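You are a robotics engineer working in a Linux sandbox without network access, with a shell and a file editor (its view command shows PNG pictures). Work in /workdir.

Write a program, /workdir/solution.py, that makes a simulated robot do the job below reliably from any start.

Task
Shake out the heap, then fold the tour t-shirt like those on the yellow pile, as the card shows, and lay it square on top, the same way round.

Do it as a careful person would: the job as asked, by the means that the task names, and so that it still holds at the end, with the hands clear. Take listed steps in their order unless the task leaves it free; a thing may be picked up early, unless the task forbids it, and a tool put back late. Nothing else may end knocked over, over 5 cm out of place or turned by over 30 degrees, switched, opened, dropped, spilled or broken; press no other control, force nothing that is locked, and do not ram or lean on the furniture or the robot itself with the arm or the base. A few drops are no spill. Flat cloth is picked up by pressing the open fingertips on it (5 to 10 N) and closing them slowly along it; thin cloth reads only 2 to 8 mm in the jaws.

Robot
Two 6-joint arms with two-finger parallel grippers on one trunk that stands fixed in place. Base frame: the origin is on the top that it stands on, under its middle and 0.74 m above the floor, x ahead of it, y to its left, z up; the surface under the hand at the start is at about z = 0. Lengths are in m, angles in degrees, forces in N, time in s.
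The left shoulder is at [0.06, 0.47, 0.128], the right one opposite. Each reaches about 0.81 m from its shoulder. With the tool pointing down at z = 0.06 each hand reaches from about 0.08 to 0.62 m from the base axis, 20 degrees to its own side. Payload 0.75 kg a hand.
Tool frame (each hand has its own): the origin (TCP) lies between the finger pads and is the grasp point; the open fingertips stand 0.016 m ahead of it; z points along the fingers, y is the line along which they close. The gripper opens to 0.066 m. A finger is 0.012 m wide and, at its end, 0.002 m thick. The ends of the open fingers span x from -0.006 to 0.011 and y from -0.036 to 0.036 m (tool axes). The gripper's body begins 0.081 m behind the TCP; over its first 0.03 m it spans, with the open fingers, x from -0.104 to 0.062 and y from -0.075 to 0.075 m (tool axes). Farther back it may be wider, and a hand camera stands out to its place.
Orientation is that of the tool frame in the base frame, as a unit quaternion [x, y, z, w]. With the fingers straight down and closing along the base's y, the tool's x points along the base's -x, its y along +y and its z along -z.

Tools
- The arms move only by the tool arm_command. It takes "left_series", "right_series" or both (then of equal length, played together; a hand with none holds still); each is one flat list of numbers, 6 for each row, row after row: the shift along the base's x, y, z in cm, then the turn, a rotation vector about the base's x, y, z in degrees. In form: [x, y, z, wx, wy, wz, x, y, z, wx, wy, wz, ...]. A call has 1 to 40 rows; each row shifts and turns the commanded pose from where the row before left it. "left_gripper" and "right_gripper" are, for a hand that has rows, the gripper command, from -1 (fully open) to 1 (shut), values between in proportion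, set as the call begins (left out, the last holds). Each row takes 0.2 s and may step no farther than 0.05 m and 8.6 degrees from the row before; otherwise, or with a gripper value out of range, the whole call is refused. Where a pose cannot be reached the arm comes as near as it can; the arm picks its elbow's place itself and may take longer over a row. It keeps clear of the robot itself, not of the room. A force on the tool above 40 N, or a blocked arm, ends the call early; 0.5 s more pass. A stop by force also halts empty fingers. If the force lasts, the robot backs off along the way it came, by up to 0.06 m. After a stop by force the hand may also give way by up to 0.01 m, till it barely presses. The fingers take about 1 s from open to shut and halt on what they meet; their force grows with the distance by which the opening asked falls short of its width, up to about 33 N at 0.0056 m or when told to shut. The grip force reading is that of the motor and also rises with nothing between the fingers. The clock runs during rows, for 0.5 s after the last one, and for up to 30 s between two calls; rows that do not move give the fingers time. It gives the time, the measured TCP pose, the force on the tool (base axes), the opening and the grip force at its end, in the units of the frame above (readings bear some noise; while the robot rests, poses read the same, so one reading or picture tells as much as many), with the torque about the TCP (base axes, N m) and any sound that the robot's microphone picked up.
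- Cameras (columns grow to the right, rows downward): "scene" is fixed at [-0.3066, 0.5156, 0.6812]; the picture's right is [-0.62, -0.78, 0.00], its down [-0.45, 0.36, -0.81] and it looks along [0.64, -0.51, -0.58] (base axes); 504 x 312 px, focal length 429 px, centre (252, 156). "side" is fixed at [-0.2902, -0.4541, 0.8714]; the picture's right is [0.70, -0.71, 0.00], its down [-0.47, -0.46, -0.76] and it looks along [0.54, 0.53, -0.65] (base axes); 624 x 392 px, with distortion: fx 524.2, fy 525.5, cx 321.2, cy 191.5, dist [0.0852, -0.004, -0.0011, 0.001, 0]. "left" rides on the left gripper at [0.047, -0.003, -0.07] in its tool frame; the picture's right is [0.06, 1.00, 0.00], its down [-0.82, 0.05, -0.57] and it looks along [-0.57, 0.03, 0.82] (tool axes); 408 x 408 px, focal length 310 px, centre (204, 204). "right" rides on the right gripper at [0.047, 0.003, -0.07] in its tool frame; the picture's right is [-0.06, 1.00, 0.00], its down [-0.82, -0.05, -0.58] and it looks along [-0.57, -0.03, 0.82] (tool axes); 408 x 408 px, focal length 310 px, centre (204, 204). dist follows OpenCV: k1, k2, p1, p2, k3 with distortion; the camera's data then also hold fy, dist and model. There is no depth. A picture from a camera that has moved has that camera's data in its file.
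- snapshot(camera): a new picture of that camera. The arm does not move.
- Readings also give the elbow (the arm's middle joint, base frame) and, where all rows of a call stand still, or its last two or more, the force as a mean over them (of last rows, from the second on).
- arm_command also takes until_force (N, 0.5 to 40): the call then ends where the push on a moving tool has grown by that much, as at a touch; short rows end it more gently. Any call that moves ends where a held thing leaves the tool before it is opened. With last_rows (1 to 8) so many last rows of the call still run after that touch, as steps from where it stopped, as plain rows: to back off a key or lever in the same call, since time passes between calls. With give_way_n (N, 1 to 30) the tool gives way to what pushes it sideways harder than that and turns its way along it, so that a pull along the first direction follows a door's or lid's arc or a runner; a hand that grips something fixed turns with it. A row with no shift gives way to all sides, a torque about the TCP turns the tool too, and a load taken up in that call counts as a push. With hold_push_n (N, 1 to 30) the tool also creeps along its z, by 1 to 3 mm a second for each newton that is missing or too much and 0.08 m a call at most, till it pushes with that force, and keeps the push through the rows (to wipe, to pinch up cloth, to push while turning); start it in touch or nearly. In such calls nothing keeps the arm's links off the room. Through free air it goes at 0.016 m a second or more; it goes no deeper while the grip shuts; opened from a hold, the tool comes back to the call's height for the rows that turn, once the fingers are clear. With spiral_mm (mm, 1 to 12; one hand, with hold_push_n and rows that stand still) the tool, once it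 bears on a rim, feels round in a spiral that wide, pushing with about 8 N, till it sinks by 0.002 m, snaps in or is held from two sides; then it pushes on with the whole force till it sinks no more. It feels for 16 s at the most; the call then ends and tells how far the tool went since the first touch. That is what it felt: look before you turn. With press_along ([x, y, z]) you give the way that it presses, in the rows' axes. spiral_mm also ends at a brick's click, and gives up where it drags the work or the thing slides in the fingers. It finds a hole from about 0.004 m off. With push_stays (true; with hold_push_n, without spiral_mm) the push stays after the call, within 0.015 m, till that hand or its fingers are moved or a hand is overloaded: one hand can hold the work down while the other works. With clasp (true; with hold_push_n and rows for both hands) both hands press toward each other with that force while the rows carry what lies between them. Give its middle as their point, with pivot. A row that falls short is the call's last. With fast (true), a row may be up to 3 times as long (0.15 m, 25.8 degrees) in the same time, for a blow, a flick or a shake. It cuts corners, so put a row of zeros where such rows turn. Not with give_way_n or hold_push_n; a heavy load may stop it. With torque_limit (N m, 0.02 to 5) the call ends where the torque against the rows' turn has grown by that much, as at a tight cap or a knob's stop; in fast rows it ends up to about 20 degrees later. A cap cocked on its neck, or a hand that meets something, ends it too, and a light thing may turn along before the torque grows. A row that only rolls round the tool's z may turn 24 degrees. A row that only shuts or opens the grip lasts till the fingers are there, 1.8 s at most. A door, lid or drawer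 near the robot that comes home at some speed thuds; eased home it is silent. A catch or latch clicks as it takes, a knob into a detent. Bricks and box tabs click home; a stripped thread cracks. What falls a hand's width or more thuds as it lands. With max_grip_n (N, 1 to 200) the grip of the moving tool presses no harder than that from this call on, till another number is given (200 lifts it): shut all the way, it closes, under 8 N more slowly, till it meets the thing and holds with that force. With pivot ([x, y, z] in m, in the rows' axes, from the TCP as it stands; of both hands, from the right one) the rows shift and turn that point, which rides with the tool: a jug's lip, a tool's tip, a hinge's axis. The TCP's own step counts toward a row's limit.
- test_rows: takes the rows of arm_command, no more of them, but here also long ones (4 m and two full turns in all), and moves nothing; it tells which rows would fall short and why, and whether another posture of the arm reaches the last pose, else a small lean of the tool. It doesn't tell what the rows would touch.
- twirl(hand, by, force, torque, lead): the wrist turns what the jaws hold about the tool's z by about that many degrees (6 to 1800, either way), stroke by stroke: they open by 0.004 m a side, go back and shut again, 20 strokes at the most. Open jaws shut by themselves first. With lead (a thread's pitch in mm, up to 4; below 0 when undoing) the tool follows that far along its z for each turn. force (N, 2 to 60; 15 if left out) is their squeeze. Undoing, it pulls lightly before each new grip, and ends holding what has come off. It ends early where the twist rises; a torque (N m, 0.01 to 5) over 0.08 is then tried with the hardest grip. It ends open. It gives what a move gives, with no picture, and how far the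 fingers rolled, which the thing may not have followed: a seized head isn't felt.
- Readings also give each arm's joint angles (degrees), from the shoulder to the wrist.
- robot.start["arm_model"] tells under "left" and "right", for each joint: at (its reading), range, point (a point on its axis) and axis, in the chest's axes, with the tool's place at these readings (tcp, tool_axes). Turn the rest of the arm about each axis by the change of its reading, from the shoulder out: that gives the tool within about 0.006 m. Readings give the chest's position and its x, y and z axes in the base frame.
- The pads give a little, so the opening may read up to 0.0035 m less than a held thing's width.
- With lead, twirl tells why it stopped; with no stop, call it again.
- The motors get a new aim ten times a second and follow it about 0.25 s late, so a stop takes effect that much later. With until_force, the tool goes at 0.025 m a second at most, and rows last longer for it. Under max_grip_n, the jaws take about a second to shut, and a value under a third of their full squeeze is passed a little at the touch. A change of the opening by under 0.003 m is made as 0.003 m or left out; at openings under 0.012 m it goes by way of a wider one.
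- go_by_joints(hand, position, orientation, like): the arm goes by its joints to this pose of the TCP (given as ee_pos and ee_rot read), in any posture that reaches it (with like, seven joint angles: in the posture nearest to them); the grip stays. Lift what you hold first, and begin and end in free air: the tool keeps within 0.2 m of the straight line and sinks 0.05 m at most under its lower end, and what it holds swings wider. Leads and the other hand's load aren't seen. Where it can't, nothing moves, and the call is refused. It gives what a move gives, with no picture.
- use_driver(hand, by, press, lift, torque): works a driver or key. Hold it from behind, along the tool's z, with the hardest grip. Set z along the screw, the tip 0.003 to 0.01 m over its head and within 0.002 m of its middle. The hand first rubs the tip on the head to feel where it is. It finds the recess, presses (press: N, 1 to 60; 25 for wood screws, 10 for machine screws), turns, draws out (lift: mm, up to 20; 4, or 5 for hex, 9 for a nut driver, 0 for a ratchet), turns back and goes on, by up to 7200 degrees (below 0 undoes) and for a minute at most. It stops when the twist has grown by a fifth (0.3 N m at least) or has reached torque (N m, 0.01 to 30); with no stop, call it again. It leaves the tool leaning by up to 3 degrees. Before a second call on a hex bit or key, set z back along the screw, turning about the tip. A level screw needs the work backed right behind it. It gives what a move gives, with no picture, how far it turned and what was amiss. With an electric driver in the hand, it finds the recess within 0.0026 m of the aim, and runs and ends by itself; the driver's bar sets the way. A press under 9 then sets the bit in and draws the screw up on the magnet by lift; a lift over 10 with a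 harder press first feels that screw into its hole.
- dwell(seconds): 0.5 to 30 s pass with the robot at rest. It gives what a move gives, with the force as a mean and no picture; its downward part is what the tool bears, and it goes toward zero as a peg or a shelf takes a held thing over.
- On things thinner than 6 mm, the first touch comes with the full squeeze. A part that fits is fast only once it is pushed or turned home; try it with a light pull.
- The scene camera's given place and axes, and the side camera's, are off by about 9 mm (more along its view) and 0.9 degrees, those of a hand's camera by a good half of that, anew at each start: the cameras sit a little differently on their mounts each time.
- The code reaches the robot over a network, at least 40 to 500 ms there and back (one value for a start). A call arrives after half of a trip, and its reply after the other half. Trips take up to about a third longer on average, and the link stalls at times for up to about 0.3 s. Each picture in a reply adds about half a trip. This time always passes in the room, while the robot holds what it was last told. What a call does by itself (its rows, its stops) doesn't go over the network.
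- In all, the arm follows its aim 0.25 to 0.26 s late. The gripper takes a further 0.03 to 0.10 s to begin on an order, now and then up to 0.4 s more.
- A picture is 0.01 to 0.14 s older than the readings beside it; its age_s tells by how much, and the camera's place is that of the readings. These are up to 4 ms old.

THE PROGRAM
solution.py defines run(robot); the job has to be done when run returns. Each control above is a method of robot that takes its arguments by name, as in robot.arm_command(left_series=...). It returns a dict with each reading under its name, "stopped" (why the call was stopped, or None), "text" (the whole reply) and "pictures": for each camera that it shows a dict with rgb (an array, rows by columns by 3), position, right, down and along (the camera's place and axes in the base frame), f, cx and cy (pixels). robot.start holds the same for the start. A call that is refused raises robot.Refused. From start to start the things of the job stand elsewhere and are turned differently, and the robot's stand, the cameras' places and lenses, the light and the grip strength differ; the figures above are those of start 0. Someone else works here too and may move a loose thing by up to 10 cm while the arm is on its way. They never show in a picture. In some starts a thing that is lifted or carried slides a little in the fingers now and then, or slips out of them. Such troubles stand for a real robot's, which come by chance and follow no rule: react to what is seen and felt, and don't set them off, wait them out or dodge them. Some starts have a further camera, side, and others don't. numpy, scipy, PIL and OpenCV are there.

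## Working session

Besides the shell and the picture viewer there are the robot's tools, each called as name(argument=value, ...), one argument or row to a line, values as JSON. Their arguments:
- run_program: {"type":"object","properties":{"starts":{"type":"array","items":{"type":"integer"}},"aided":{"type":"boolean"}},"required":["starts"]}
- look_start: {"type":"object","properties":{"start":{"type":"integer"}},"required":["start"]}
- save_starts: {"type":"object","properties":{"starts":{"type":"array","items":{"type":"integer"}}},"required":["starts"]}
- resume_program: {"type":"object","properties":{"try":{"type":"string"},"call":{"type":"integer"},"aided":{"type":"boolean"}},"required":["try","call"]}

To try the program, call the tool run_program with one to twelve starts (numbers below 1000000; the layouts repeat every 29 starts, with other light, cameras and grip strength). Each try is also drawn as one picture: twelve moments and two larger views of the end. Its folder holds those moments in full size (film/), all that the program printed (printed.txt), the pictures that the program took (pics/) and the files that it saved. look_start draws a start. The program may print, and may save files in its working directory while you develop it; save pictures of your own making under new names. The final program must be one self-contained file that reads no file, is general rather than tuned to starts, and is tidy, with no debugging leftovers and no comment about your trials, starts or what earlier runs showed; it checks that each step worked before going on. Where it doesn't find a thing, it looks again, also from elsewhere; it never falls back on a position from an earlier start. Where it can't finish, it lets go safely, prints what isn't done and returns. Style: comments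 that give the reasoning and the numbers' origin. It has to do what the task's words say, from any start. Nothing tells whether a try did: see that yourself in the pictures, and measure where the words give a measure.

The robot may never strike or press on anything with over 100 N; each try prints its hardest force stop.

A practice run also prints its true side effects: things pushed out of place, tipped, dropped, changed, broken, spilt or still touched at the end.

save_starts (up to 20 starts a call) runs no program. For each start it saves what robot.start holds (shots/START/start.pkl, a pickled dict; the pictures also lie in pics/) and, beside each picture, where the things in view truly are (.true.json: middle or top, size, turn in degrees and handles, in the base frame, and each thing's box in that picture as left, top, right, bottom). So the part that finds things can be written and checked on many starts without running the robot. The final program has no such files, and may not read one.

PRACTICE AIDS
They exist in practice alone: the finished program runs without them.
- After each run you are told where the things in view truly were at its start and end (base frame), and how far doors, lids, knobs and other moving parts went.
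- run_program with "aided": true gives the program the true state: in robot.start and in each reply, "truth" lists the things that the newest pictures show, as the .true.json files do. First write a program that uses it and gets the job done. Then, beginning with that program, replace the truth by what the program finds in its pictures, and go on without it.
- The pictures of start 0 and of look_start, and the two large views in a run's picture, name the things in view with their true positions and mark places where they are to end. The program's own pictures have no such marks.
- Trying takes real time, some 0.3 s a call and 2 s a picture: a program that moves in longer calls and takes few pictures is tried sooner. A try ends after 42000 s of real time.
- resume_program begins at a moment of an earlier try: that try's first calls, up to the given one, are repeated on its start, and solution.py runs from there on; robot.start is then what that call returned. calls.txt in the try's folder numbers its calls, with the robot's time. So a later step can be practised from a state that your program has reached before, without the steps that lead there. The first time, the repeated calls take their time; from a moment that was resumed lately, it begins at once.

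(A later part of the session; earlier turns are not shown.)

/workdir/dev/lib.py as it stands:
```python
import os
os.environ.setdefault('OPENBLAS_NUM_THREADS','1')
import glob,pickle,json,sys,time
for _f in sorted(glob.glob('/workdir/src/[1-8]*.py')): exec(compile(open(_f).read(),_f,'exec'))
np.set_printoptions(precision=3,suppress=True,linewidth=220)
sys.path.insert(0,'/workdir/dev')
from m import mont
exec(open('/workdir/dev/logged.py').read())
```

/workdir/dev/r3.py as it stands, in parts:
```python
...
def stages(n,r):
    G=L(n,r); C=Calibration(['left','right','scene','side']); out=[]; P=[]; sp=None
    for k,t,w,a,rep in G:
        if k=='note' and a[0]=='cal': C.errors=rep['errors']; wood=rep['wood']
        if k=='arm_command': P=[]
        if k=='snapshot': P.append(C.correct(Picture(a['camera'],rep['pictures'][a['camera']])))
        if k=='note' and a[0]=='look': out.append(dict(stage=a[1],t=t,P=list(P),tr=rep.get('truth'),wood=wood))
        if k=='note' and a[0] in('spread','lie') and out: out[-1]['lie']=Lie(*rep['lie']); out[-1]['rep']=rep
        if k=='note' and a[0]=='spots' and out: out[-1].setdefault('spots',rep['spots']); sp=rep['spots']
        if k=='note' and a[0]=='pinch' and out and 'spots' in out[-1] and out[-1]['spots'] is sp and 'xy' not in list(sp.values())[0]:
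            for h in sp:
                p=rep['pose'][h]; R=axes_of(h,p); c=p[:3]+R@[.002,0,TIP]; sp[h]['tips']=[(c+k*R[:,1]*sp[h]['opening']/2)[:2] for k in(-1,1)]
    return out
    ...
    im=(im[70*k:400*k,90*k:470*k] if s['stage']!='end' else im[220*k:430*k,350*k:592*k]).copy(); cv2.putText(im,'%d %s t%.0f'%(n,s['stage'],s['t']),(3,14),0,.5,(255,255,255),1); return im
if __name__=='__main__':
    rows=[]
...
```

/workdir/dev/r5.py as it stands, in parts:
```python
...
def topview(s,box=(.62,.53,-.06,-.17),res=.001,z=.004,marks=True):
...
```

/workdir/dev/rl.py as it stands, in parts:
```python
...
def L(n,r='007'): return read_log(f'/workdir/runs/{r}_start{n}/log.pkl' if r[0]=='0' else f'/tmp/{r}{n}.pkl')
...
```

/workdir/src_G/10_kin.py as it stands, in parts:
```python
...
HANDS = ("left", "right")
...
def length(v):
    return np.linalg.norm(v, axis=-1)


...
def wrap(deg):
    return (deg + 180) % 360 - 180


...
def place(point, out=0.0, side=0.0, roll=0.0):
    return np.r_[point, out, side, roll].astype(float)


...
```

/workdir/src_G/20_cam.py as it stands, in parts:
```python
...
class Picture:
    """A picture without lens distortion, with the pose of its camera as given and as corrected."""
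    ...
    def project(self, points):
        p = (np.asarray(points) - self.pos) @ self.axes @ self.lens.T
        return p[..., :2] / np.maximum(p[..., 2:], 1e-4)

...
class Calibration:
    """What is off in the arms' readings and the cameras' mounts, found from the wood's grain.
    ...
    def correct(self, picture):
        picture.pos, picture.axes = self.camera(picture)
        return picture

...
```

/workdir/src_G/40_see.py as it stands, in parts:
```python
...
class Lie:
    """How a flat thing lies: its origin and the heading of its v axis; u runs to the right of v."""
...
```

run_program(
  starts=[87,88,93,94,97,99,100,101,103,110,112,115],
  aided=true,
)

```text
start 87: the program ran to its end; ended at 584 s after 321 calls; force stops 0; side effects: tour tee is still touched; picture: runs/024_start87/film.png
truly, at the start (base frame, m): tour t-shirt middle [0.127, 0.139, 0.035], its own corners (two of the hem, then the upper outer ends) [[0.102, 0.199, 0.001], [0.149, 0.148, 0.001], [0.115, 0.033, 0.002], [0.087, 0.115, 0.001]], the middle of its top edge [0.106, 0.124, 0.078], 17% lying open; orange patch plug middle [0.278, -0.539, 0.007], turned 11.0 degrees; orange patch plug middle [0.242, -0.539, 0.007], turned 172.0 degrees; red patch plug middle [0.203, -0.539, 0.007], turned 8.0 degrees; orange patch lead middle [0.26, -0.65, 0.003]; red patch plug middle [0.167, -0.539, 0.007], turned 155.0 degrees; red patch lead middle [0.185, -0.65, 0.003]; folding card middle [0.556, -0.136, 0.133], turned -95.0 degrees; folded tour t-shirt middle [0.061, -0.228, 0.031], turned -74.0 degrees
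truly, at the end (base frame, m): tour t-shirt middle [0.322, 0.121, 0.281], its own corners (two of the hem, then the upper outer ends) [[0.33, -0.044, 0.482], [0.327, -0.119, 0.17], [0.314, 0.147, 0.001], [0.324, 0.306, 0.505]], the middle of its top edge [0.309, 0.303, 0.229], 11% lying open

start 88: the program ran to its end; ended at 683 s after 334 calls; force stops 0; side effects: tour tee is still touched; picture: runs/024_start88/film.png
truly, at the start (base frame, m): tour t-shirt middle [0.186, 0.163, 0.036], its own corners (two of the hem, then the upper outer ends) [[0.259, 0.159, 0.003], [0.174, 0.142, 0.02], [0.17, 0.264, 0.001], [0.24, 0.086, 0.001]], the middle of its top edge [0.093, 0.211, 0.003], 17% lying open; orange patch plug middle [0.328, -0.489, 0.007], turned 11.0 degrees; orange patch plug middle [0.292, -0.489, 0.007], turned 172.0 degrees; red patch plug middle [0.253, -0.489, 0.007], turned 8.0 degrees; orange patch lead middle [0.31, -0.6, 0.003]; red patch plug middle [0.217, -0.489, 0.007], turned 155.0 degrees; red patch lead middle [0.235, -0.6, 0.003]; folded tour t-shirt middle [0.168, -0.239, 0.031], turned -118.0 degrees; folded tour t-shirt middle [0.16, -0.242, 0.01], turned -121.0 degrees
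truly, at the end (base frame, m): tour t-shirt middle [0.356, 0.378, 0.018], its own corners (two of the hem, then the upper outer ends) [[0.309, 0.394, 0.05], [0.383, 0.216, 0.025], [0.333, 0.145, 0.009], [0.33, 0.483, 0.001]], the middle of its top edge [0.33, 0.319, 0.002], 29% lying open; folded tour t-shirt middle [0.168, -0.239, 0.031], turned -118.0 degrees; folded tour t-shirt middle [0.16, -0.242, 0.01], turned -121.0 degrees; folding card middle [0.603, 0.021, 0.133], turned -94.0 degrees; orange patch plug middle [0.328, -0.489, 0.007], turned 11.0 degrees; orange patch plug middle [0.292, -0.489, 0.007], turned 172.0 degrees; red patch plug middle [0.253, -0.489, 0.007], turned 8.0 degrees; red patch plug middle [0.217, -0.489, 0.007], turned 155.0 degrees

start 93: the program ran to its end; ended at 245 s after 156 calls; force stops 0; side effects: none; picture: runs/024_start93/film.png
truly, at the start (base frame, m): tour t-shirt middle [0.194, 0.177, 0.036], its own corners (two of the hem, then the upper outer ends) [[0.121, 0.181, 0.003], [0.206, 0.198, 0.02], [0.21, 0.076, 0.001], [0.14, 0.254, 0.001]], the middle of its top edge [0.287, 0.129, 0.003], 17% lying open; orange patch plug middle [0.328, -0.489, 0.007], turned 11.0 degrees; orange patch plug middle [0.292, -0.489, 0.007], turned 172.0 degrees; red patch plug middle [0.253, -0.489, 0.007], turned 8.0 degrees; orange patch lead middle [0.31, -0.6, 0.003]; red patch plug middle [0.217, -0.489, 0.007], turned 155.0 degrees; red patch lead middle [0.235, -0.6, 0.003]; folded tour t-shirt middle [0.164, -0.195, 0.031], turned -83.0 degrees; folded tour t-shirt middle [0.159, -0.202, 0.01], turned -85.0 degrees
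truly, at the end (base frame, m): tour t-shirt middle [0.148, -0.201, 0.059], its own corners (two of the hem, then the upper outer ends) [[0.215, -0.178, 0.054], [0.229, -0.248, 0.056], [0.155, -0.161, 0.057], [0.186, -0.24, 0.052]], the middle of its top edge [0.258, -0.197, 0.043], 24% lying open; folded tour t-shirt middle [0.159, -0.195, 0.031], turned -85.0 degrees; folded tour t-shirt middle [0.159, -0.203, 0.01], turned -86.0 degrees; orange patch plug middle [0.292, -0.489, 0.007], turned 172.0 degrees; red patch plug middle [0.253, -0.489, 0.007], turned 8.0 degrees; orange patch plug middle [0.328, -0.489, 0.007], turned 11.0 degrees; red patch plug middle [0.217, -0.489, 0.007], turned 155.0 degrees; red patch lead middle [0.235, -0.6, 0.003]; orange patch lead middle [0.31, -0.6, 0.003]

start 94: the program ran to its end; ended at 476 s after 263 calls; force stops 0; side effects: none; picture: runs/024_start94/film.png
truly, at the start (base frame, m): tour t-shirt middle [0.186, 0.163, 0.036], its own corners (two of the hem, then the upper outer ends) [[0.259, 0.159, 0.003], [0.174, 0.142, 0.02], [0.17, 0.264, 0.001], [0.24, 0.086, 0.001]], the middle of its top edge [0.093, 0.211, 0.003], 17% lying open; orange patch plug middle [0.328, -0.489, 0.007], turned 11.0 degrees; orange patch plug middle [0.292, -0.489, 0.007], turned 172.0 degrees; red patch plug middle [0.253, -0.489, 0.007], turned 8.0 degrees; orange patch lead middle [0.31, -0.6, 0.003]; red patch plug middle [0.217, -0.489, 0.007], turned 155.0 degrees; red patch lead middle [0.235, -0.6, 0.003]; folded tour t-shirt middle [0.119, -0.227, 0.031], turned -97.0 degrees; folded tour t-shirt middle [0.113, -0.232, 0.01], turned -100.0 degrees; folding card middle [0.599, -0.092, 0.133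], turned -100.0 degrees
truly, at the end (base frame, m): tour t-shirt middle [0.113, -0.24, 0.056], its own corners (two of the hem, then the upper outer ends) [[0.199, -0.246, 0.052], [0.196, -0.279, 0.05], [0.153, -0.206, 0.054], [0.154, -0.291, 0.05]], the middle of its top edge [0.16, -0.245, 0.071], 24% lying open; folded tour t-shirt middle [0.119, -0.227, 0.031], turned -97.0 degrees; orange patch plug middle [0.292, -0.489, 0.007], turned 172.0 degrees; red patch plug middle [0.253, -0.489, 0.007], turned 8.0 degrees; orange patch plug middle [0.328, -0.489, 0.007], turned 11.0 degrees; red patch plug middle [0.217, -0.489, 0.007], turned 155.0 degrees; folded tour t-shirt middle [0.113, -0.232, 0.01], turned -100.0 degrees; orange patch lead middle [0.31, -0.6, 0.003]; red patch lead middle [0.235, -0.6, 0.003]

start 97: the program ran to its end; ended at 468 s after 276 calls; force stops 0; side effects: none; picture: runs/024_start97/film.png
truly, at the start (base frame, m): tour t-shirt middle [0.186, 0.113, 0.036], its own corners (two of the hem, then the upper outer ends) [[0.259, 0.109, 0.003], [0.174, 0.092, 0.02], [0.17, 0.214, 0.001], [0.24, 0.036, 0.001]], the middle of its top edge [0.093, 0.161, 0.003], 17% lying open; orange patch plug middle [0.328, -0.539, 0.007], turned 11.0 degrees; orange patch plug middle [0.292, -0.539, 0.007], turned 172.0 degrees; red patch plug middle [0.253, -0.539, 0.007], turned 8.0 degrees; red patch plug middle [0.217, -0.539, 0.007], turned 155.0 degrees; orange patch lead middle [0.31, -0.65, 0.003]; red patch lead middle [0.235, -0.65, 0.003]; folded tour t-shirt middle [0.182, -0.192, 0.031], turned -106.0 degrees; folded tour t-shirt middle [0.175, -0.196, 0.01], turned -109.0 degrees
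truly, at the end (base frame, m): tour t-shirt middle [0.17, -0.206, 0.062], its own corners (two of the hem, then the upper outer ends) [[0.243, -0.16, 0.051], [0.284, -0.274, 0.048], [0.205, -0.174, 0.064], [0.197, -0.269, 0.056]], the middle of its top edge [0.233, -0.222, 0.073], 22% lying open; folded tour t-shirt middle [0.186, -0.194, 0.031], turned -109.0 degrees; folded tour t-shirt middle [0.175, -0.196, 0.01], turned -109.0 degrees; orange patch plug middle [0.292, -0.539, 0.007], turned 172.0 degrees; red patch plug middle [0.253, -0.539, 0.007], turned 8.0 degrees; orange patch plug middle [0.328, -0.539, 0.007], turned 11.0 degrees; red patch plug middle [0.217, -0.539, 0.007], turned 155.0 degrees; orange patch lead middle [0.31, -0.65, 0.003]; red patch lead middle [0.235, -0.65, 0.003]

start 99: the program ran to its end; ended at 280 s after 189 calls; force stops 0; side effects: none; picture: runs/024_start99/film.png
truly, at the start (base frame, m): tour t-shirt middle [0.203, 0.101, 0.035], its own corners (two of the hem, then the upper outer ends) [[0.228, 0.041, 0.001], [0.181, 0.092, 0.001], [0.215, 0.207, 0.002], [0.243, 0.125, 0.001]], the middle of its top edge [0.224, 0.116, 0.078], 17% lying open; orange patch plug middle [0.328, -0.539, 0.007], turned 11.0 degrees; orange patch plug middle [0.292, -0.539, 0.007], turned 172.0 degrees; red patch plug middle [0.253, -0.539, 0.007], turned 8.0 degrees; orange patch lead middle [0.31, -0.65, 0.003]; folded tour t-shirt middle [0.182, -0.245, 0.031], turned -62.0 degrees; folded tour t-shirt middle [0.18, -0.253, 0.01], turned -64.0 degrees
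truly, at the end (base frame, m): tour t-shirt middle [0.172, -0.248, 0.056], its own corners (two of the hem, then the upper outer ends) [[0.25, -0.201, 0.056], [0.252, -0.262, 0.048], [0.183, -0.198, 0.058], [0.23, -0.275, 0.055]], the middle of its top edge [0.279, -0.215, 0.045], 26% lying open; folded tour t-shirt middle [0.181, -0.248, 0.031], turned -64.0 degrees; folded tour t-shirt middle [0.18, -0.253, 0.01], turned -64.0 degrees; orange patch plug middle [0.292, -0.539, 0.007], turned 172.0 degrees; red patch plug middle [0.253, -0.539, 0.007], turned 8.0 degrees; orange patch plug middle [0.328, -0.539, 0.007], turned 11.0 degrees; red patch plug middle [0.217, -0.539, 0.007], turned 155.0 degrees; orange patch lead middle [0.31, -0.65, 0.003]

start 100: the program ran to its end; ended at 482 s after 292 calls; force stops 0; side effects: none; picture: runs/024_start100/film.png
truly, at the start (base frame, m): tour t-shirt middle [0.203, 0.101, 0.035], its own corners (two of the hem, then the upper outer ends) [[0.229, 0.041, 0.001], [0.181, 0.092, 0.001], [0.215, 0.207, 0.002], [0.243, 0.125, 0.001]], the middle of its top edge [0.224, 0.116, 0.078], 17% lying open; folded tour t-shirt middle [0.185, -0.198, 0.031], turned -100.0 degrees; folded tour t-shirt middle [0.179, -0.203, 0.01], turned -102.0 degrees; folding card middle [0.594, -0.069, 0.133], turned -95.0 degrees
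truly, at the end (base frame, m): tour t-shirt middle [0.173, -0.204, 0.06], its own corners (two of the hem, then the upper outer ends) [[0.264, -0.208, 0.055], [0.27, -0.265, 0.05], [0.206, -0.17, 0.058], [0.183, -0.246, 0.047]], the middle of its top edge [0.261, -0.236, 0.056], 25% lying open; folded tour t-shirt middle [0.185, -0.199, 0.031], turned -100.0 degrees; folded tour t-shirt middle [0.179, -0.204, 0.01], turned -102.0 degrees; orange patch plug middle [0.292, -0.539, 0.007], turned 172.0 degrees; red patch plug middle [0.253, -0.539, 0.007], turned 8.0 degrees; orange patch plug middle [0.328, -0.539, 0.007], turned 11.0 degrees; red patch plug middle [0.217, -0.539, 0.007], turned 155.0 degrees; orange patch lead middle [0.31, -0.65, 0.003]; red patch lead middle [0.235, -0.65, 0.003]

start 101: the program ran to its end; ended at 708 s after 358 calls; force stops 0; side effects: none; picture: runs/024_start101/film.png
truly, at the start (base frame, m): tour t-shirt middle [0.177, 0.189, 0.035], its own corners (two of the hem, then the upper outer ends) [[0.152, 0.249, 0.001], [0.199, 0.198, 0.001], [0.165, 0.083, 0.002], [0.137, 0.165, 0.001]], the middle of its top edge [0.156, 0.174, 0.078], 17% lying open; orange patch plug middle [0.328, -0.489, 0.007], turned 11.0 degrees; orange patch plug middle [0.292, -0.489, 0.007], turned 172.0 degrees; red patch plug middle [0.253, -0.489, 0.007], turned 8.0 degrees; orange patch lead middle [0.31, -0.6, 0.003]; red patch plug middle [0.217, -0.489, 0.007], turned 155.0 degrees; red patch lead middle [0.235, -0.6, 0.003]; folded tour t-shirt middle [0.193, -0.25, 0.031], turned -64.0 degrees; folded tour t-shirt middle [0.191, -0.258, 0.01], turned -67.0 degrees
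truly, at the end (base frame, m): tour t-shirt middle [0.293, 0.171, 0.007], its own corners (two of the hem, then the upper outer ends) [[0.309, -0.064, 0.026], [0.273, -0.076, 0.015], [0.32, 0.292, 0.02], [0.241, 0.299, 0.029]], the middle of its top edge [0.293, 0.389, 0.003], 53% lying open; folded tour t-shirt middle [0.193, -0.25, 0.031], turned -64.0 degrees; folded tour t-shirt middle [0.191, -0.258, 0.01], turned -67.0 degrees; folding card middle [0.601, 0.037, 0.133], turned -101.0 degrees

start 103: the program ran to its end; ended at 706 s after 365 calls; force stops 0; side effects: none; picture: runs/024_start103/film.png
truly, at the start (base frame, m): tour t-shirt middle [0.186, 0.113, 0.036], its own corners (two of the hem, then the upper outer ends) [[0.259, 0.109, 0.003], [0.174, 0.092, 0.02], [0.17, 0.214, 0.001], [0.24, 0.036, 0.001]], the middle of its top edge [0.093, 0.161, 0.003], 17% lying open; orange patch plug middle [0.328, -0.539, 0.007], turned 11.0 degrees; orange patch plug middle [0.292, -0.539, 0.007], turned 172.0 degrees; red patch plug middle [0.253, -0.539, 0.007], turned 8.0 degrees; red patch plug middle [0.217, -0.539, 0.007], turned 155.0 degrees; orange patch lead middle [0.31, -0.65, 0.003]; red patch lead middle [0.235, -0.65, 0.003]; folded tour t-shirt middle [0.104, -0.204, 0.031], turned -86.0 degrees; folded tour t-shirt middle [0.099, -0.21, 0.01], turned -88.0 degrees
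truly, at the end (base frame, m): tour t-shirt middle [0.317, 0.178, 0.005], its own corners (two of the hem, then the upper outer ends) [[0.493, -0.054, 0.002], [0.153, -0.054, 0.002], [0.053, 0.256, 0.001], [0.557, 0.298, 0.003]], the middle of its top edge [0.301, 0.38, 0.002], 92% lying open

start 110: the program ran to its end; ended at 598 s after 352 calls; force stops 0; side effects: none; picture: runs/024_start110/film.png
truly, at the start (base frame, m): tour t-shirt middle [0.177, 0.189, 0.035], its own corners (two of the hem, then the upper outer ends) [[0.152, 0.249, 0.001], [0.199, 0.198, 0.001], [0.165, 0.083, 0.002], [0.137, 0.165, 0.001]], the middle of its top edge [0.156, 0.174, 0.078], 17% lying open; orange patch plug middle [0.328, -0.489, 0.007], turned 11.0 degrees; orange patch plug middle [0.292, -0.489, 0.007], turned 172.0 degrees; red patch plug middle [0.253, -0.489, 0.007], turned 8.0 degrees; orange patch lead middle [0.31, -0.6, 0.003]; red patch plug middle [0.217, -0.489, 0.007], turned 155.0 degrees; red patch lead middle [0.235, -0.6, 0.003]; folded tour t-shirt middle [0.106, -0.189, 0.031], turned -83.0 degrees; folded tour t-shirt middle [0.101, -0.195, 0.01], turned -85.0 degrees
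truly, at the end (base frame, m): tour t-shirt middle [0.327, 0.026, 0.012], its own corners (two of the hem, then the upper outer ends) [[0.356, 0.088, 0.013], [0.313, 0.113, 0.012], [0.381, 0.072, 0.005], [0.301, 0.093, 0.019]], the middle of its top edge [0.345, 0.158, 0.002], 29% lying open; folding card middle [0.6, -0.036, 0.133], turned -98.0 degrees; folded tour t-shirt middle [0.109, -0.192, 0.031], turned -84.0 degrees; folded tour t-shirt middle [0.101, -0.195, 0.01], turned -85.0 degrees

start 112: the program ran to its end; ended at 465 s after 276 calls; force stops 0; side effects: none; picture: runs/024_start112/film.png
truly, at the start (base frame, m): tour t-shirt middle [0.177, 0.139, 0.035], its own corners (two of the hem, then the upper outer ends) [[0.152, 0.199, 0.001], [0.199, 0.148, 0.001], [0.165, 0.033, 0.002], [0.137, 0.115, 0.001]], the middle of its top edge [0.156, 0.124, 0.078], 17% lying open; orange patch plug middle [0.292, -0.539, 0.007], turned 172.0 degrees; orange patch plug middle [0.328, -0.539, 0.007], turned 11.0 degrees; red patch plug middle [0.253, -0.539, 0.007], turned 8.0 degrees; red patch plug middle [0.217, -0.539, 0.007], turned 155.0 degrees; orange patch lead middle [0.31, -0.65, 0.003]; red patch lead middle [0.235, -0.65, 0.003]; folded tour t-shirt middle [0.186, -0.244, 0.031], turned -66.0 degrees; folded tour t-shirt middle [0.183, -0.251, 0.01], turned -69.0 degrees
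truly, at the end (base frame, m): tour t-shirt middle [0.174, -0.246, 0.057], its own corners (two of the hem, then the upper outer ends) [[0.264, -0.209, 0.056], [0.249, -0.299, 0.056], [0.172, -0.21, 0.061], [0.22, -0.277, 0.051]], the middle of its top edge [0.285, -0.217, 0.047], 24% lying open; folded tour t-shirt middle [0.185, -0.245, 0.031], turned -66.0 degrees; folded tour t-shirt middle [0.183, -0.252, 0.01], turned -69.0 degrees; orange patch plug middle [0.292, -0.539, 0.007], turned 172.0 degrees; red patch plug middle [0.253, -0.539, 0.007], turned 8.0 degrees; orange patch plug middle [0.328, -0.539, 0.007], turned 11.0 degrees; red patch plug middle [0.217, -0.539, 0.007], turned 155.0 degrees; orange patch lead middle [0.31, -0.65, 0.003]; red patch lead middle [0.235, -0.65, 0.003]

start 115: the program ran to its end; ended at 648 s after 330 calls; force stops 0; side effects: tour tee is still touched; picture: runs/024_start115/film.png
truly, at the start (base frame, m): tour t-shirt middle [0.177, 0.189, 0.035], its own corners (two of the hem, then the upper outer ends) [[0.152, 0.249, 0.001], [0.199, 0.198, 0.001], [0.165, 0.083, 0.002], [0.137, 0.165, 0.001]], the middle of its top edge [0.156, 0.174, 0.078], 17% lying open; orange patch plug middle [0.328, -0.489, 0.007], turned 11.0 degrees; orange patch plug middle [0.292, -0.489, 0.007], turned 172.0 degrees; red patch plug middle [0.253, -0.489, 0.007], turned 8.0 degrees; orange patch lead middle [0.31, -0.6, 0.003]; red patch plug middle [0.217, -0.489, 0.007], turned 155.0 degrees; red patch lead middle [0.235, -0.6, 0.003]; folded tour t-shirt middle [0.158, -0.17, 0.031], turned -89.0 degrees; folded tour t-shirt middle [0.153, -0.176, 0.01], turned -92.0 degrees; folding card middle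 [0.594, -0.083, 0.133], turned -90.0 degrees
truly, at the end (base frame, m): tour t-shirt middle [0.31, 0.156, 0.007], its own corners (two of the hem, then the upper outer ends) [[0.261, -0.053, 0.002], [0.457, -0.036, 0.001], [0.55, 0.323, 0.012], [0.043, 0.21, 0.009]], the middle of its top edge [0.283, 0.351, 0.002], 82% lying open; folding card middle [0.596, -0.083, 0.133], turned -91.0 degrees; folded tour t-shirt middle [0.161, -0.183, 0.031], turned -93.0 degrees; folded tour t-shirt middle [0.154, -0.182, 0.01], turned -94.0 degrees
```

```bash
cd /workdir/dev; python3 rl.py 024
```

```text
== 87 wall 251 min sim 584: cal(1561,0.27) L[ 0.17] m0.17 26:P[l9.0] 223 41:P[l3.2] 511 54:P[r2.1] ENDS L[keep 0.60] B61/-150 L[ 0.61] 76:P[l2.1] 483 88:P[r3.0] ENDS L[keep 0.53] B105/-47 L[ 0.54] 112:P[l3.0] 470 124:P[r3.7] ENDS L[keep 0.52] B27/-41 L[ 0.52] 153:P[l3.0] 499 166:P[r2.1] ENDS L[keep 0.51] A174/-45 184:P[l2.3] L[ 0.74] m0.62 side 207:P[l2.5 r0.0] L[ 0.75] m0.71 side 220:P[l2.5 r0.0] L[ 0.75] m0.74 233:P[l0.0] L[ 0.75] 248:P[l6.7] 227 263:P[l3.2] 463 278:P[l3.9] 472 292:P[l2.3] 518 305:P[r1.6] ENDS L[keep 0.45] B144/-28 L[ 0.45] 328:P[l2.3] 501 341:P[r3.0] ENDS L[keep 0.58] B45/-160 L[ 0.58] 364:P[l2.8] 485 376:P[r2.3] ENDS L[keep 0.51] B112/-53 L[ 0.51] 399:P[l2.3] 504 411:P[r2.8] ENDS L[keep 0.58] B59/-146 L[ 0.58] 434:P[l3.5] 499 447:P[r3.0] ENDS L[keep 0.58] A168/-37 466:P[l1.8] L[ 0.81] m0.72 side 488:P[l2.3 r2.3] L[ 0.85] m0.85 side 511:P[l2.5 r2.1] L[ 0.86] m0.84r2.7 side 534:P[l2.3 r3.0] L[ 0.87] m0.90r1.9 side 557:P[l2.5 r2.8] L[ 0.87] m0.86r1.9 side 580:P[l2.5 r2.5] END wall
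== 88 wall 251 min sim 683: cal(1586,0.32) L[ 0.17] m0.18 23:P[l8.8] 262 38:P[l2.2] 501 50:P[r2.4] ENDS L[keep 0.60] A170/-47 73:P[l2.0] L[ 0.89] m0.77r1.7 side 95:P[l2.4 r2.2] L[ 0.88] m0.96r1.8 side 116:P[l2.4 r1.6] L[ 0.87] m0.94r2.0 side 138:P[l2.6 r1.8] L[ 0.86] m0.90r2.1 side 160:P[l2.8 r1.6] L[ 0.86] m0.95r2.2 side 182:P[l2.2 r1.6] L[ 0.85] m0.89r2.2 side 204:P[l2.4 r1.8] L[ 0.85] m0.86r2.3 side 226:P[l2.8 r1.6] L[ 0.85] m0.87r2.3 side 247:P[l2.4 r1.6] L[ 0.83] m0.82 sleeve 269:P[l2.8] 488 281:P[r2.2] ENDS L[keep 0.64] A210/-58 300:P[l2.8] L[ 0.87] m0.66^r2.6 side 322:P[l2.2 r2.4] L[ 0.83] m0.67r2.7 side 344:P[l2.2 r1.6] L[ 0.88] m0.98r1.8 side 366:P[l2.4 r1.8] L[ 0.93] m1.03r1.8 side 388:P[l2.4 r1.6] L[ 0.93] m1.12r1.2 side 410:P[l2.0 r1.6] L[ 0.91] m1.11r1.5 side 432:P[l2.2 r1.8] L[ 0.90] m1.01r1.6 side 453:P[l1.8 r1.8] L[ 0.87] m0.93r2.1 side 475:P[l1.8 r1.8] L[ 0.84] m0.77r2.4 sleeve 497:P[l2.2] 537 510:P[r2.4] ENDS L[keep 0.67] A204/-59 528:P[l2.8] L[ 0.93] m0.94^r1.4 side 550:P[l1.6 r3.2] L[ 0.94] m1.12r2.1 side 573:P[l2.4 r1.6] L[ 0.90] m1.03r2.0 side 595:P[l2.8 r1.8] L[ 0.91] m1.03r1.9 side 622:P[l2.0 r1.6] L[ 0.89] m1.03r1.9 side 644:P[l2.2 r0.8] T(the cloth has slipped out) pile1 L[ 0.18] m0.18 tip 676:P[l5.2] END wall
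== 93 wall 107 min sim 245: cal(1586,0.29) L[ 0.17] m0.17 24:P[l10.1] 248 39:P[l2.5] 526 52:P[r2.8] ENDS L[keep 0.59] A221/-73 71:P[l2.5] L[ 0.92] m0.88^ side 94:P[l2.5 r2.2] L[ 0.91] m1.00r1.4 side 117:P[l2.5 r2.5] L[ 0.91] m0.96r2.4 side 140:P[l2.5 r2.2] L[ 0.97] m1.18r0.8 m1.18r0.8 162:P[l2.5 r2.2] L[side- 0.75] m0.75 m0.75 178:P[l2.5 r2.2] L[side1 0.49] O470[168, 188, 217] 199:P[l2.5 r2.5] c[-26, -10] L[hem 0.28] O250[198, 208, 218] pile1 223:P[l5.6 r7.8] off[0, 8] th38 out[3, 2, 15, -5] L[laid 0.24] top50 DONE
== 94 wall 180 min sim 476: cal(1715,0.34) L[ 0.17] m0.17 26:P[l4.0] 236 41:P[l2.2] 492 53:P[r2.0] ENDS L[keep 0.63] A186/-49 72:P[l1.8] L[ 0.88] m0.89r1.8 side 95:P[l2.2 r2.5] L[ 0.93] m0.96r1.2 side 117:P[l2.5 r2.2] L[ 0.91] m0.95r1.4 side 140:P[l2.5 r2.2] L[ 0.91] m0.97r1.3 side 166:P[l2.2 r2.5] L[ 0.93] m1.29^r2.4 side 189:P[l2.5 r2.5] L[ 0.95] m1.10^r1.9 side 211:P[l2.2 r2.2] L[ 0.97] m1.08^r1.8 side 234:P[l3.5 r2.0] L[ 0.90] m1.04r2.2 side 257:P[l1.8 r3.0] L[ 0.92] m1.10^r2.1 sleeve 279:P[l2.5] 510 292:P[r2.7] ENDS L[keep 0.56] A199/-63 311:P[l2.5] L[ 0.84] m0.75^ side 333:P[l3.0 r2.5] L[ 0.81] m0.69^ side 355:P[l2.2 r2.2] L[ 0.92] m1.10r1.3 side 378:P[l2.2 r2.2] L[ 0.96] m1.08r0.6 m1.08r0.6 400:P[l2.5 r2.5] L[side- 0.74] m0.80 m0.80 415:P[l2.0 r2.2] L[side1 0.51] O470[178, 197, 218] 430:P[l4.0 r3.2] c[0, 0] L[hem 0.30] O258[200, 210, 214] pile1 460:P[l8.0 r9.0] off[10, 21] th30 out[1, -7, 17, -2] L[laid 0.24] top76 DONE
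== 97 wall 214 min sim 468: cal(1589,0.29) L[ 0.17] m0.20 28:P[l10.8] 262 43:P[l2.7] 495 56:P[r2.7] ENDS L[keep 0.60] A200/-49 85:P[l6.2] L[ 0.81] m0.67 side 109:P[l2.7 r1.1] L[ 0.86] m0.81 side 132:P[l3.0 r2.4] L[ 0.95] m1.06r0.7 m1.06r0.7 156:P[l2.4 r3.0] L[side- 0.72] m0.75 m0.75 172:P[l3.0 r2.2] L[side1 0.49] O478[172, 188, 208] 190:P[l4.1 r1.9] c[-17, -3] L[hem 0.28] O254[198, 208, 206] pile1 216:P[l8.9 r8.4] off[23, 29] th30 out[0, 1, 26, 9] L[laid 0.25] top45 T(the shirt does not lie square on the pil) pile0 back 247:P[l7.0] 342 269:P[l6.2] 477 284:P[l2.4] 496 297:P[r2.7] ENDS L[keep 0.61] B241/-216 L[ 0.61] 322:P[l1.9] 525 335:P[r3.8] ENDS L[keep 0.59] A212/-63 355:P[l3.0] L[ 0.95] m1.03r0.8 m1.03r0.8 379:P[l2.4 r2.7] L[side- 0.74] m0.58 m0.58 395:P[l3.0 r1.6] L[side1 0.52] O475[187, 194, 213] 417:P[l5.9 r1.9] c[-17, 20] L[hem 0.28] O257[208, 208, 212] pile1 445:P[l7.3 r8.6] off[12, 21] th46 out[-5, 1, 16, 2] L[laid 0.22] top75 DONE
== 99 wall 135 min sim 280: cal(1578,0.30) L[ 0.17] m0.18 26:P[l9.2] 240 40:P[l2.3] 512 53:P[r2.3] ENDS L[keep 0.55] B67/-130 L[ 0.55] 77:P[l2.2] 468 90:P[r2.2] ENDS L[keep 0.70] B15/-235 L[ 0.70] 112:P[l2.3] 468 125:P[r2.2] ENDS L[keep 0.70] B257/-260 L[ 0.70] 150:P[l1.7] 525 162:P[r2.2] ENDS L[keep 0.56] A202/-63 180:P[l2.4] L[ 0.96] m1.13r0.5 m1.13r0.5 204:P[l2.4 r2.3] L[side- 0.75] m0.73 m0.73 218:P[l2.8 r2.8] L[side1 0.53] O475[193, 203, 216] 234:P[l1.9 r3.1] c[-7, 7] L[hem 0.30] O252[208, 209, 215] pile1 258:P[l8.0 r9.2] off[-3, 14] th34 out[6, 2, -4, 0] L[laid 0.26] top48 DONE
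== 100 wall 207 min sim 482: cal(1247,0.26) L[ 0.17] m0.18 25:P[l9.9] 231 39:P[l1.9] 483 54:P[l3.2] 499 66:P[r2.2] ENDS L[keep 0.51] B142/-23 L[ 0.52] 90:P[l2.5] 501 102:P[r0.0] L[ 0.35] m0.29 114:P[l10.6] 211 129:P[l2.1] 490 141:P[r1.9] ENDS L[keep 0.50] B63/-23 L[ 0.50] 163:P[l1.8] 490 175:P[r2.2] ENDS L[keep 0.58] B53/-134 L[ 0.58] 198:P[l3.0] 460 213:P[l2.4] 504 225:P[r1.9] ENDS L[keep 0.54] B61/-91 L[ 0.54] 248:P[l2.9] 470 260:P[r4.3] ENDS L[keep 0.55] A147/-47 279:P[l3.0] L[ 0.78] m0.58 side 300:P[l2.9 r1.8] L[ 0.85] m0.75 side 321:P[l2.9 r2.5] L[ 0.87] m0.81r1.9 side 344:P[l2.7 r2.1] L[ 0.91] m1.03r1.1 side 366:P[l2.7 r3.7] L[ 0.92] m1.02r1.3 side 388:P[l2.5 r2.4] L[ 0.95] m1.21r0.5 m1.21r0.5 411:P[l2.5 r2.4] L[side- 0.75] m0.78 m0.78 425:P[l2.7 r2.5] L[side1 0.52] O471[198, 201, 218] 444:P[l5.8 r2.9] c[9, -2] L[hem 0.28] O249[210, 211, 216] pile1 466:P[l7.9 r7.0] off[5, 11] th37 out[-2, -1, 11, -1] L[laid 0.25] top58 DONE
== 101 wall 250 min sim 708: cal(1523,0.45) L[ 0.17] m0.18 23:P[l8.7] 211 42:P[l2.7] 507 54:P[r2.3] ENDS L[keep 0.52] B39/-125 L[ 0.52] 78:P[l2.3] 491 95:P[r4.2] ENDS L[keep 0.56] A160/-59 114:P[l2.3] L[ 0.89] m0.88r1.7 side 136:P[l2.7 r1.9] L[ 0.80] m0.77 side 158:P[l3.0 r1.9] L[ 0.93] m1.06r1.2 side 180:P[l3.0 r1.5] L[ 0.92] m1.04r2.0 side 202:P[l3.4 r1.9] L[ 0.91] m1.07r1.8 side 223:P[l2.7 r2.3] L[ 0.91] m1.08r1.7 side 244:P[l3.0 r1.9] L[ 0.87] m1.04 side 265:P[l3.0 r1.9] L[ 0.87] m1.00r2.0 side 287:P[l3.0 r2.7] L[ 0.87] m0.96r2.0 sleeve 310:P[l2.3] 484 322:P[r2.3] ENDS L[keep 0.57] A156/-55 341:P[l2.3] L[ 0.84] m0.68 side 363:P[l3.0 r2.3] L[ 0.86] m0.70 side 386:P[l2.7 r2.7] L[ 0.87] m0.73r2.9 side 409:P[l2.7 r3.0] L[ 0.86] m0.73 side 431:P[l2.7 r3.0] L[ 0.86] m0.72 side 453:P[l2.7 r2.7] L[ 0.85] m0.70 side 475:P[l2.7 r3.0] L[ 0.85] m0.68 side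 497:P[l2.7 r2.7] L[ 0.84] m0.70 side 520:P[l2.7 r3.0] L[ 0.84] m0.66 sleeve 542:P[l1.9] 491 554:P[r2.3] ENDS L[keep 0.57] B231/-201 L[ 0.57] 578:P[l2.3] 501 590:P[r2.7] ENDS L[keep 0.65] A188/-57 609:P[l2.3] L[ 0.83] m0.83^ side 630:P[l2.7 r2.3] L[ 0.92] m1.04r1.3 side 653:P[l2.3 r2.3] L[ 0.97] m1.19r0.5 m1.19r0.5 676:P[l0.0 r2.3] L[ 0.96] m1.19r0.5 688:P[l1.5 r2.3] L[side- 0.76] m0.79 m0.79 703:P[l2.3 r1.5] END wall
== 103 wall 250 min sim 706: cal(1671,0.28) L[ 0.17] m0.20 30:P[l8.3] 256 46:P[l2.9] 509 59:P[r1.8] ENDS L[keep 0.53] A162/-69 79:P[l1.8] L[ 0.83] m0.60r2.5 side 104:P[l2.6 r2.6] L[ 0.84] m0.66r2.8 side 128:P[l2.3 r3.1] L[ 0.87] m0.87r2.0 side 152:P[l2.6 r2.6] L[ 0.88] m1.02r1.7 side 181:P[l2.3 r2.6] L[ 0.88] m1.00r1.8 side 205:P[l1.8 r2.6] L[ 0.89] m0.90r1.6 side 229:P[l1.8 r2.6] L[ 0.95] m1.19^r0.7 side 254:P[l3.1 r2.6] L[ 0.97] m1.12r0.6 m1.12r0.6 278:P[l0.0 r2.9] L[ 0.98] m1.09r0.6 292:P[l0.0 r2.9] L[ 0.98] m1.05r0.6 306:P[l0.0 r2.6] T(a pinch came up empty) pile1 L[ 0.99] m1.07r0.7 side 324:P[l2.3 r2.1] L[ 0.98] m1.19r0.7 m1.19r0.6 348:P[l0.0 r2.3] L[ 0.98] m1.14r0.8 362:P[l0.0 r3.1] L[ 0.98] m1.15r0.9 376:P[l0.0 r3.1] T(a pinch came up empty) pile1 L[ 0.98] m1.14r0.8 side 394:P[l1.8 r2.1] L[ 0.96] m1.13r0.5 m1.13r0.5 419:P[l1.3 r2.3] L[side- 0.75] m0.85 m0.85 435:P[l2.1 r2.1] L[side1 0.52] O468[186, 210, 228] 452:P[l2.6 r3.1] c[-6, -14] L[hem 0.31] O252[213, 218, 225] pile1 481:P[l7.3 r8.1] off[-9, 35] th31 out[14, 2, 2, 7] L[laid 0.27] top53 T(the shirt does not lie square on the pil) pile0 back 513:P[l3.9] 358 530:P[l2.9] 493 543:P[r2.3] ENDS L[keep 0.64] B61/-173 L[ 0.64] 568:P[l2.1] 467 581:P[r2.9] ENDS L[keep 0.68] B227/-220 L[ 0.69] 606:P[l1.8] 537 620:P[r2.1] ENDS L[keep 0.63] A184/-57 640:P[l3.1] L[ 0.91] m0.98r1.6 side 665:P[l1.6 r2.3] L[ 0.85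] m0.57 side 690:P[l2.3 r2.9] END wall
== 110 wall 251 min sim 598: cal(1305,0.29) L[ 0.17] m0.19 24:P[l9.1] 221 39:P[l2.6] 536 51:P[r2.4] ENDS L[keep 0.61] B122/-172 L[ 0.61] 73:P[l2.4] 486 85:P[r2.4] ENDS L[keep 0.56] A168/-32 103:P[l2.6] L[ 0.84] m0.50 side 126:P[l2.9 r2.4] L[ 0.77] m0.83^ side 148:P[l2.9 r2.4] L[ 0.82] m0.94 side 170:P[l1.9 r1.7] L[ 0.95] m1.01r0.6 m1.02r0.6 191:P[l2.6 r2.4] L[side- 0.73] m0.70 m0.70 206:P[l2.4 r2.4] L[side1 0.47] O474[158, 184, 204] 221:P[l3.1 r3.1] c[12, -6] L[hem 0.27] O252[194, 198, 206] pile1 246:P[l8.9 r7.0] off[-1, 24] th34 out[0, -1, 8, -3] L[laid 0.24] top44 T(the shirt does not lie square on the pil) pile0 back 269:P[l6.2] 353 289:P[l6.7] 495 301:P[r2.2] ENDS L[keep 0.59] B67/-95 L[ 0.59] 324:P[l3.1] 440 339:P[l3.6] 456 354:P[l3.4] 477 366:P[r2.4] ENDS L[keep 0.64] B289/-243 L[ 0.65] 389:P[l2.6] 501 402:P[r2.4] ENDS L[keep 0.59] A180/-45 424:P[l4.8] L[ 0.83] m0.64 side 447:P[l3.6 r2.4] L[ 0.89] m0.91r2.2 side 469:P[l3.1 r2.4] L[ 0.84] m0.81^ side 491:P[l4.3 r3.4] L[ 0.89] m0.94r1.5 side 514:P[l3.4 r2.6] L[ 0.93] m1.02r1.4 side 536:P[l3.6 r1.9] L[ 0.96] m1.02r1.0 m1.02r1.0 559:P[l2.4 r2.4] L[side- 0.72] m0.63 m0.63 573:P[l3.6 r1.9] L[side1 0.51] O478[189, 194, 207] 589:P[l3.4 r2.6] c[6, -7] END wall
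== 112 wall 207 min sim 465: cal(1401,0.36) L[ 0.17] m0.18 24:P[l9.0] 208 44:P[l6.9] 530 57:P[r2.1] ENDS L[keep 0.65] B50/-172 L[ 0.65] 79:P[l2.3] 471 91:P[r1.6] ENDS L[keep 0.68] B132/-67 L[ 0.68] 113:P[l1.6] 479 125:P[r1.6] ENDS L[keep 0.38] B0/-23 L[ 0.37] 150:P[l2.3] 436 168:P[l2.5] 487 181:P[r2.1] ENDS L[keep 0.70] B91/-162 L[ 0.70] 203:P[l2.5] 476 215:P[r2.3] ENDS L[keep 0.58] A147/-51 234:P[l1.6] L[ 0.87] m0.90^ side 256:P[l2.3 r2.3] L[ 0.89] m0.93^ side 278:P[l2.5 r2.3] L[ 0.95] m1.13^r1.4 side 300:P[l2.8 r2.3] L[ 0.96] m1.24^r0.9 side 322:P[l2.3 r2.3] L[ 0.90] m0.91r1.5 side 344:P[l2.3 r2.3] L[ 0.87] m0.86r1.8 side 366:P[l2.3 r2.3] L[ 0.94] m1.16r0.8 m1.16r0.8 393:P[l3.0 r4.6] L[side- 0.70] m0.80 m0.80 407:P[l2.3 r2.3] L[side1 0.48] O473[171, 185, 207] 422:P[l3.2 r3.2] c[-3, 14] L[hem 0.28] O250[190, 199, 211] pile1 448:P[l8.5 r7.8] off[0, 10] th40 out[4, -1, -7, -2] L[laid 0.24] top44 DONE
== 115 wall 251 min sim 648: cal(1667,0.27) L[ 0.17] m0.20 36:P[l9.6] 222 52:P[l3.0] 519 66:P[r1.9] ENDS L[keep 0.59] B49/-154 L[ 0.59] 93:P[l2.2] 521 106:P[r2.2] ENDS L[keep 0.54] A152/-69 128:P[l1.9] L[ 0.89] m0.98r1.8 side 154:P[l2.2 r2.2] L[ 0.90] m0.90r1.5 side 179:P[l1.9 r2.2] L[ 0.91] m0.89r1.5 side 204:P[l3.0 r2.2] L[ 0.95] m1.01r1.0 m1.01r1.0 233:P[l1.9 r2.2] L[side- 0.72] m0.55 m0.55 251:P[l3.0 r2.6] L[side1 0.45] O466[146, 173, 207] 271:P[l3.3 r2.6] c[-3, -21] L[hem 0.26] O252[123, 201, 203] pile1 303:P[l5.9 r3.7] L[stack 0.24] O247[121, 201, 187] pile1 329:P[l6.3 r6.7] off[1, 9] th56 out[-3, 11, -9, -11] L[laid 0.21] top68 T(the shirt does not lie square on the pil) pile0 back 366:P[l7.0] 360 383:P[l3.0] 497 397:P[r3.3] ENDS L[keep 0.58] B61/-163 L[ 0.58] 424:P[l3.0] 486 438:P[r1.9] ENDS L[keep 0.67] B237/-251 L[ 0.66] 465:P[l3.0] 518 479:P[r2.2] ENDS L[keep 0.63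] A176/-49 501:P[l2.2] L[ 0.73] m0.41 sleeve 525:P[l3.0] 513 540:P[r2.2] ENDS L[keep 0.65] A221/-79 562:P[l1.9] L[ 0.89] m0.84^ side 587:P[l2.6 r4.4] L[ 0.87] m0.74^r2.1 side 613:P[l2.6 r3.3] L[ 0.82] m0.64^ side 638:P[l2.6 r3.3] END wall
```

```bash
cd /workdir/dev
python3 r25.py 024 "[93,94,97,99,100]"
```

```text
93 size [0.207 0.231 0.037] corners [[87, 87, 32], [-94, 87, 21], [-87, -115, 17], [111, -95, 36]] own [[-16, 51, 13], [55, 59, 15], [-38, -7, 16], [43, 17, 11]] neck [[7, 92, 2]] top 47
94 size [0.206 0.229 0.037] corners [[-87, 87, 11], [-84, -112, 6], [117, -101, 8], [77, 114, 5]] own [[3, 81, 11], [36, 84, 9], [-29, 29, 13], [55, 44, 9]] neck [[9, 43, 30]] top 72
97 size [0.207 0.23  0.04 ] corners [[-71, 67, 20], [-65, -121, 14], [124, -72, 11], [73, 110, 15]] own [[-52, 44, 10], [43, 119, 7], [-27, 13, 23], [66, 35, 15]] neck [[10, 54, 32]] top 74
99 size [0.208 0.234 0.036] corners [[94, 99, 27], [-100, 91, 11], [-113, -117, 11], [90, -101, 13]] own [[-15, 79, 15], [41, 54, 7], [-47, 20, 17], [43, 29, 14]] neck [[10, 99, 4]] top 44
100 size [0.207 0.23  0.039] corners [[-81, 95, 10], [-98, -108, 17], [113, -98, 9], [100, 93, 12]] own [[-10, 82, 14], [45, 99, 9], [-35, 17, 17], [44, 10, 6]] neck [[18, 84, 15]] top 56
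```

View /workdir/view/a.jpg

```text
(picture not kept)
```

```bash
cd /workdir/dev; cat r3.py | head -40; cat > r45.py <<'E'
# r45.py "[(round,n)..]" : every stacking: hang (fixed), release (fixed, left, right), laid (top, fixed)
from r5 import *
def gam(im): im=im[...,::-1].astype(np.float32); return (255*(im/im.max())**.7).astype(np.uint8)
def crop(p,c,r):
    u=p.project(c); k=int(r*p.lens[0,0]/length(c-p.pos)); big=cv2.copyMakeBorder(p.rgb,400,400,400,400,0); return gam(cv2.getRectSubPix(big,(2*k,2*k),(float(u[0]+400),float(u[1]+400))))
def stackings(r,n):
    G=L(n,r); out=[]; P=[]; cur=None
    for k,t,w,a,rep in G:
        if k=='snapshot': P+=[C.correct(Picture(m,p)) if 'C' in locals() else None for m,p in rep['pictures'].items()]
        if k=='arm_command':
            if cur is not None and 'rel' in cur and 'relP' not in cur: cur['relP']=P
            if cur is not None and 'pinch' in cur and 'pinP' not in cur: cur['pinP']=P
            P=[] if cur is None or 'relP' not in cur else P; last=rep
            if cur is not None and 'relP' in cur and P is cur['relP']: P=[]
        if k!='note': continue
        if a[0]=='cal': C=Calibration(rep['errors']); C.errors=rep['errors']; wood=rep['wood']
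        if a[0]=='pile': pl=rep
        if a[0]=='lie': lie=rep
        if a[0]=='spots': spots=rep['spots']
        if a[0]=='pinch' and any('slant' in s for s in spots.values()): cur=dict(r=r,n=n,t=t,pl=pl,wood=wood,lie=lie,spots=spots,pinch=rep,C=C)
        if cur is None: continue
        if a[0]=='look' and a[1]=='hang': cur.update(hang=rep,hangP=P,hangR=last)
        if a[0]=='release' and 'hang' in cur: cur.update(rel=rep,relR=last); P=[]
        if a[0]=='label': cur['label']=rep['label']
        if a[0]=='look' and a[1]=='laid' and 'rel' in cur: cur.update(P=P,tr=rep['truth']); out.append(cur); cur=None; P=[]
    return out
if __name__=='__main__':
    rows=[]
    for r,n in eval(sys.argv[1]):
        for s in stackings(r,n):
            l=Lie(s['pl']['origin'],s['pl']['way']); c=np.r_[l.origin,.05]; ims=[]
            ims+=[crop(p,np.r_[l.place((0,-.12)),.17],.19) for p in s['hangP'] if p.name=='side']
            ims+=[crop(p,np.r_[l.place((0,.05)),.07],.16) for p in s['relP'] if p.name=='side']+[gam(p.rgb)[::-1,::-1] for p in s['relP'] if p.name in HANDS]
            im,q=topview(dict(s,spots={}),(c[0]+.16,c[1]+.16,c[0]-.16,c[1]-.16),.0008,.065); w,h,_=s['pl']['size']; cv2.polylines(im,[np.array([q(p) for p in l.place(np.array([[1,1],[1,-1],[-1,-1],[-1,1]])*(w/2,h/2))])],True,(255,255,255),1); ims.append(im)
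            ims=[cv2.resize(o,(380,380),interpolation=cv2.INTER_CUBIC) for o in ims]; ims+=[ims[0]*0]*(5-len(ims)); cv2.putText(ims[0],'%d t%d way%d'%(n,s['t'],wrap(l.way)),(3,18),0,.7,(255,255,255),2); rows.append(np.hstack(ims[:5]))
    cv2.imwrite('/workdir/view/a.jpg',np.vstack(rows))
E
python3 r45.py "[('024',94),('024',97),('024',100),('024',99)]"
```

```text
# r3.py round "[starts]" : fold stages with lies and spots
from rl import *
def tipsof(sp):
    if 'xy' in sp: d=toward(sp['closing'])*sp['opening']/2; return sp['xy']-d,sp['xy']+d
    if 'tips' in sp: return sp['tips']
    return sp['inner'],sp['inner']+toward(sp['outward'])*sp['opening']
def stages(n,r):
    G=L(n,r); C=Calibration(['left','right','scene','side']); out=[]; P=[]; sp=None
    for k,t,w,a,rep in G:
        if k=='note' and a[0]=='cal': C.errors=rep['errors']; wood=rep['wood']
        if k=='arm_command': P=[]
        if k=='snapshot': P.append(C.correct(Picture(a['camera'],rep['pictures'][a['camera']])))
        if k=='note' and a[0]=='look': out.append(dict(stage=a[1],t=t,P=list(P),tr=rep.get('truth'),wood=wood))
        if k=='note' and a[0] in('spread','lie') and out: out[-1]['lie']=Lie(*rep['lie']); out[-1]['rep']=rep
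        if k=='note' and a[0]=='spots' and out: out[-1].setdefault('spots',rep['spots']); sp=rep['spots']
        if k=='note' and a[0]=='pinch' and out and 'spots' in out[-1] and out[-1]['spots'] is sp and 'xy' not in list(sp.values())[0]:
            for h in sp:
                p=rep['pose'][h]; R=axes_of(h,p); c=p[:3]+R@[.002,0,TIP]; sp[h]['tips']=[(c+k*R[:,1]*sp[h]['opening']/2)[:2] for k in(-1,1)]
    return out
def draw(n,s,z=.005,k=1):
    T=Top([(p,yellowness(p.rgb)-s['wood'][p.name]) for p in s['P'] if p.name in HANDS],z); im=cv2.resize(T.rgb[...,::-1].clip(0,255).astype(np.uint8),None,fx=k,fy=k,interpolation=cv2.INTER_CUBIC); q=lambda p:tuple(((map_cell(p)+.5)*k-.5).round().astype(int).tolist())
    if 'lie' in s: cv2.line(im,q(s['lie'].place((-.1,0))),q(s['lie'].place((.1,0))),(255,255,255)); cv2.line(im,q(s['lie'].origin),q(s['lie'].place((0,.472 if s['stage']!='hem' else -.23))),(255,255,255))
    for sp in s.get('spots',{}).values(): a,b=tipsof(sp); cv2.line(im,q(a),q(b),(0,200,0),2)
    if s['tr'] and 'own_corners' in s['tr']:
        for i,c in enumerate(s['tr']['own_corners']+[s['tr']['neck']]): cv2.circle(im,q(c),2,[(0,0,255),(255,0,255),(255,0,0),(255,255,0),(255,255,255)][i],-1)
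    im=(im[70*k:400*k,90*k:470*k] if s['stage']!='end' else im[220*k:430*k,350*k:592*k]).copy(); cv2.putText(im,'%d %s t%.0f'%(n,s['stage'],s['t']),(3,14),0,.5,(255,255,255),1); return im
if __name__=='__main__':
    rows=[]
    for n in eval(sys.argv[2]):
        S=stages(n,sys.argv[1]); i=[j for j,s in enumerate(S) if s['stage']!='spread']
        if i: rows.append([draw(n,s,.045 if s['stage']=='end' else .005) for s in S[i[0]-1:][:6]])
    k=max(map(len,rows)); mont([i for r in rows for i in (r+[r[0]*0]*k)[:k]],'/workdir/view/a.jpg',k,min(330,int(2000/k*330/380)))
```

View /workdir/view/a.jpg

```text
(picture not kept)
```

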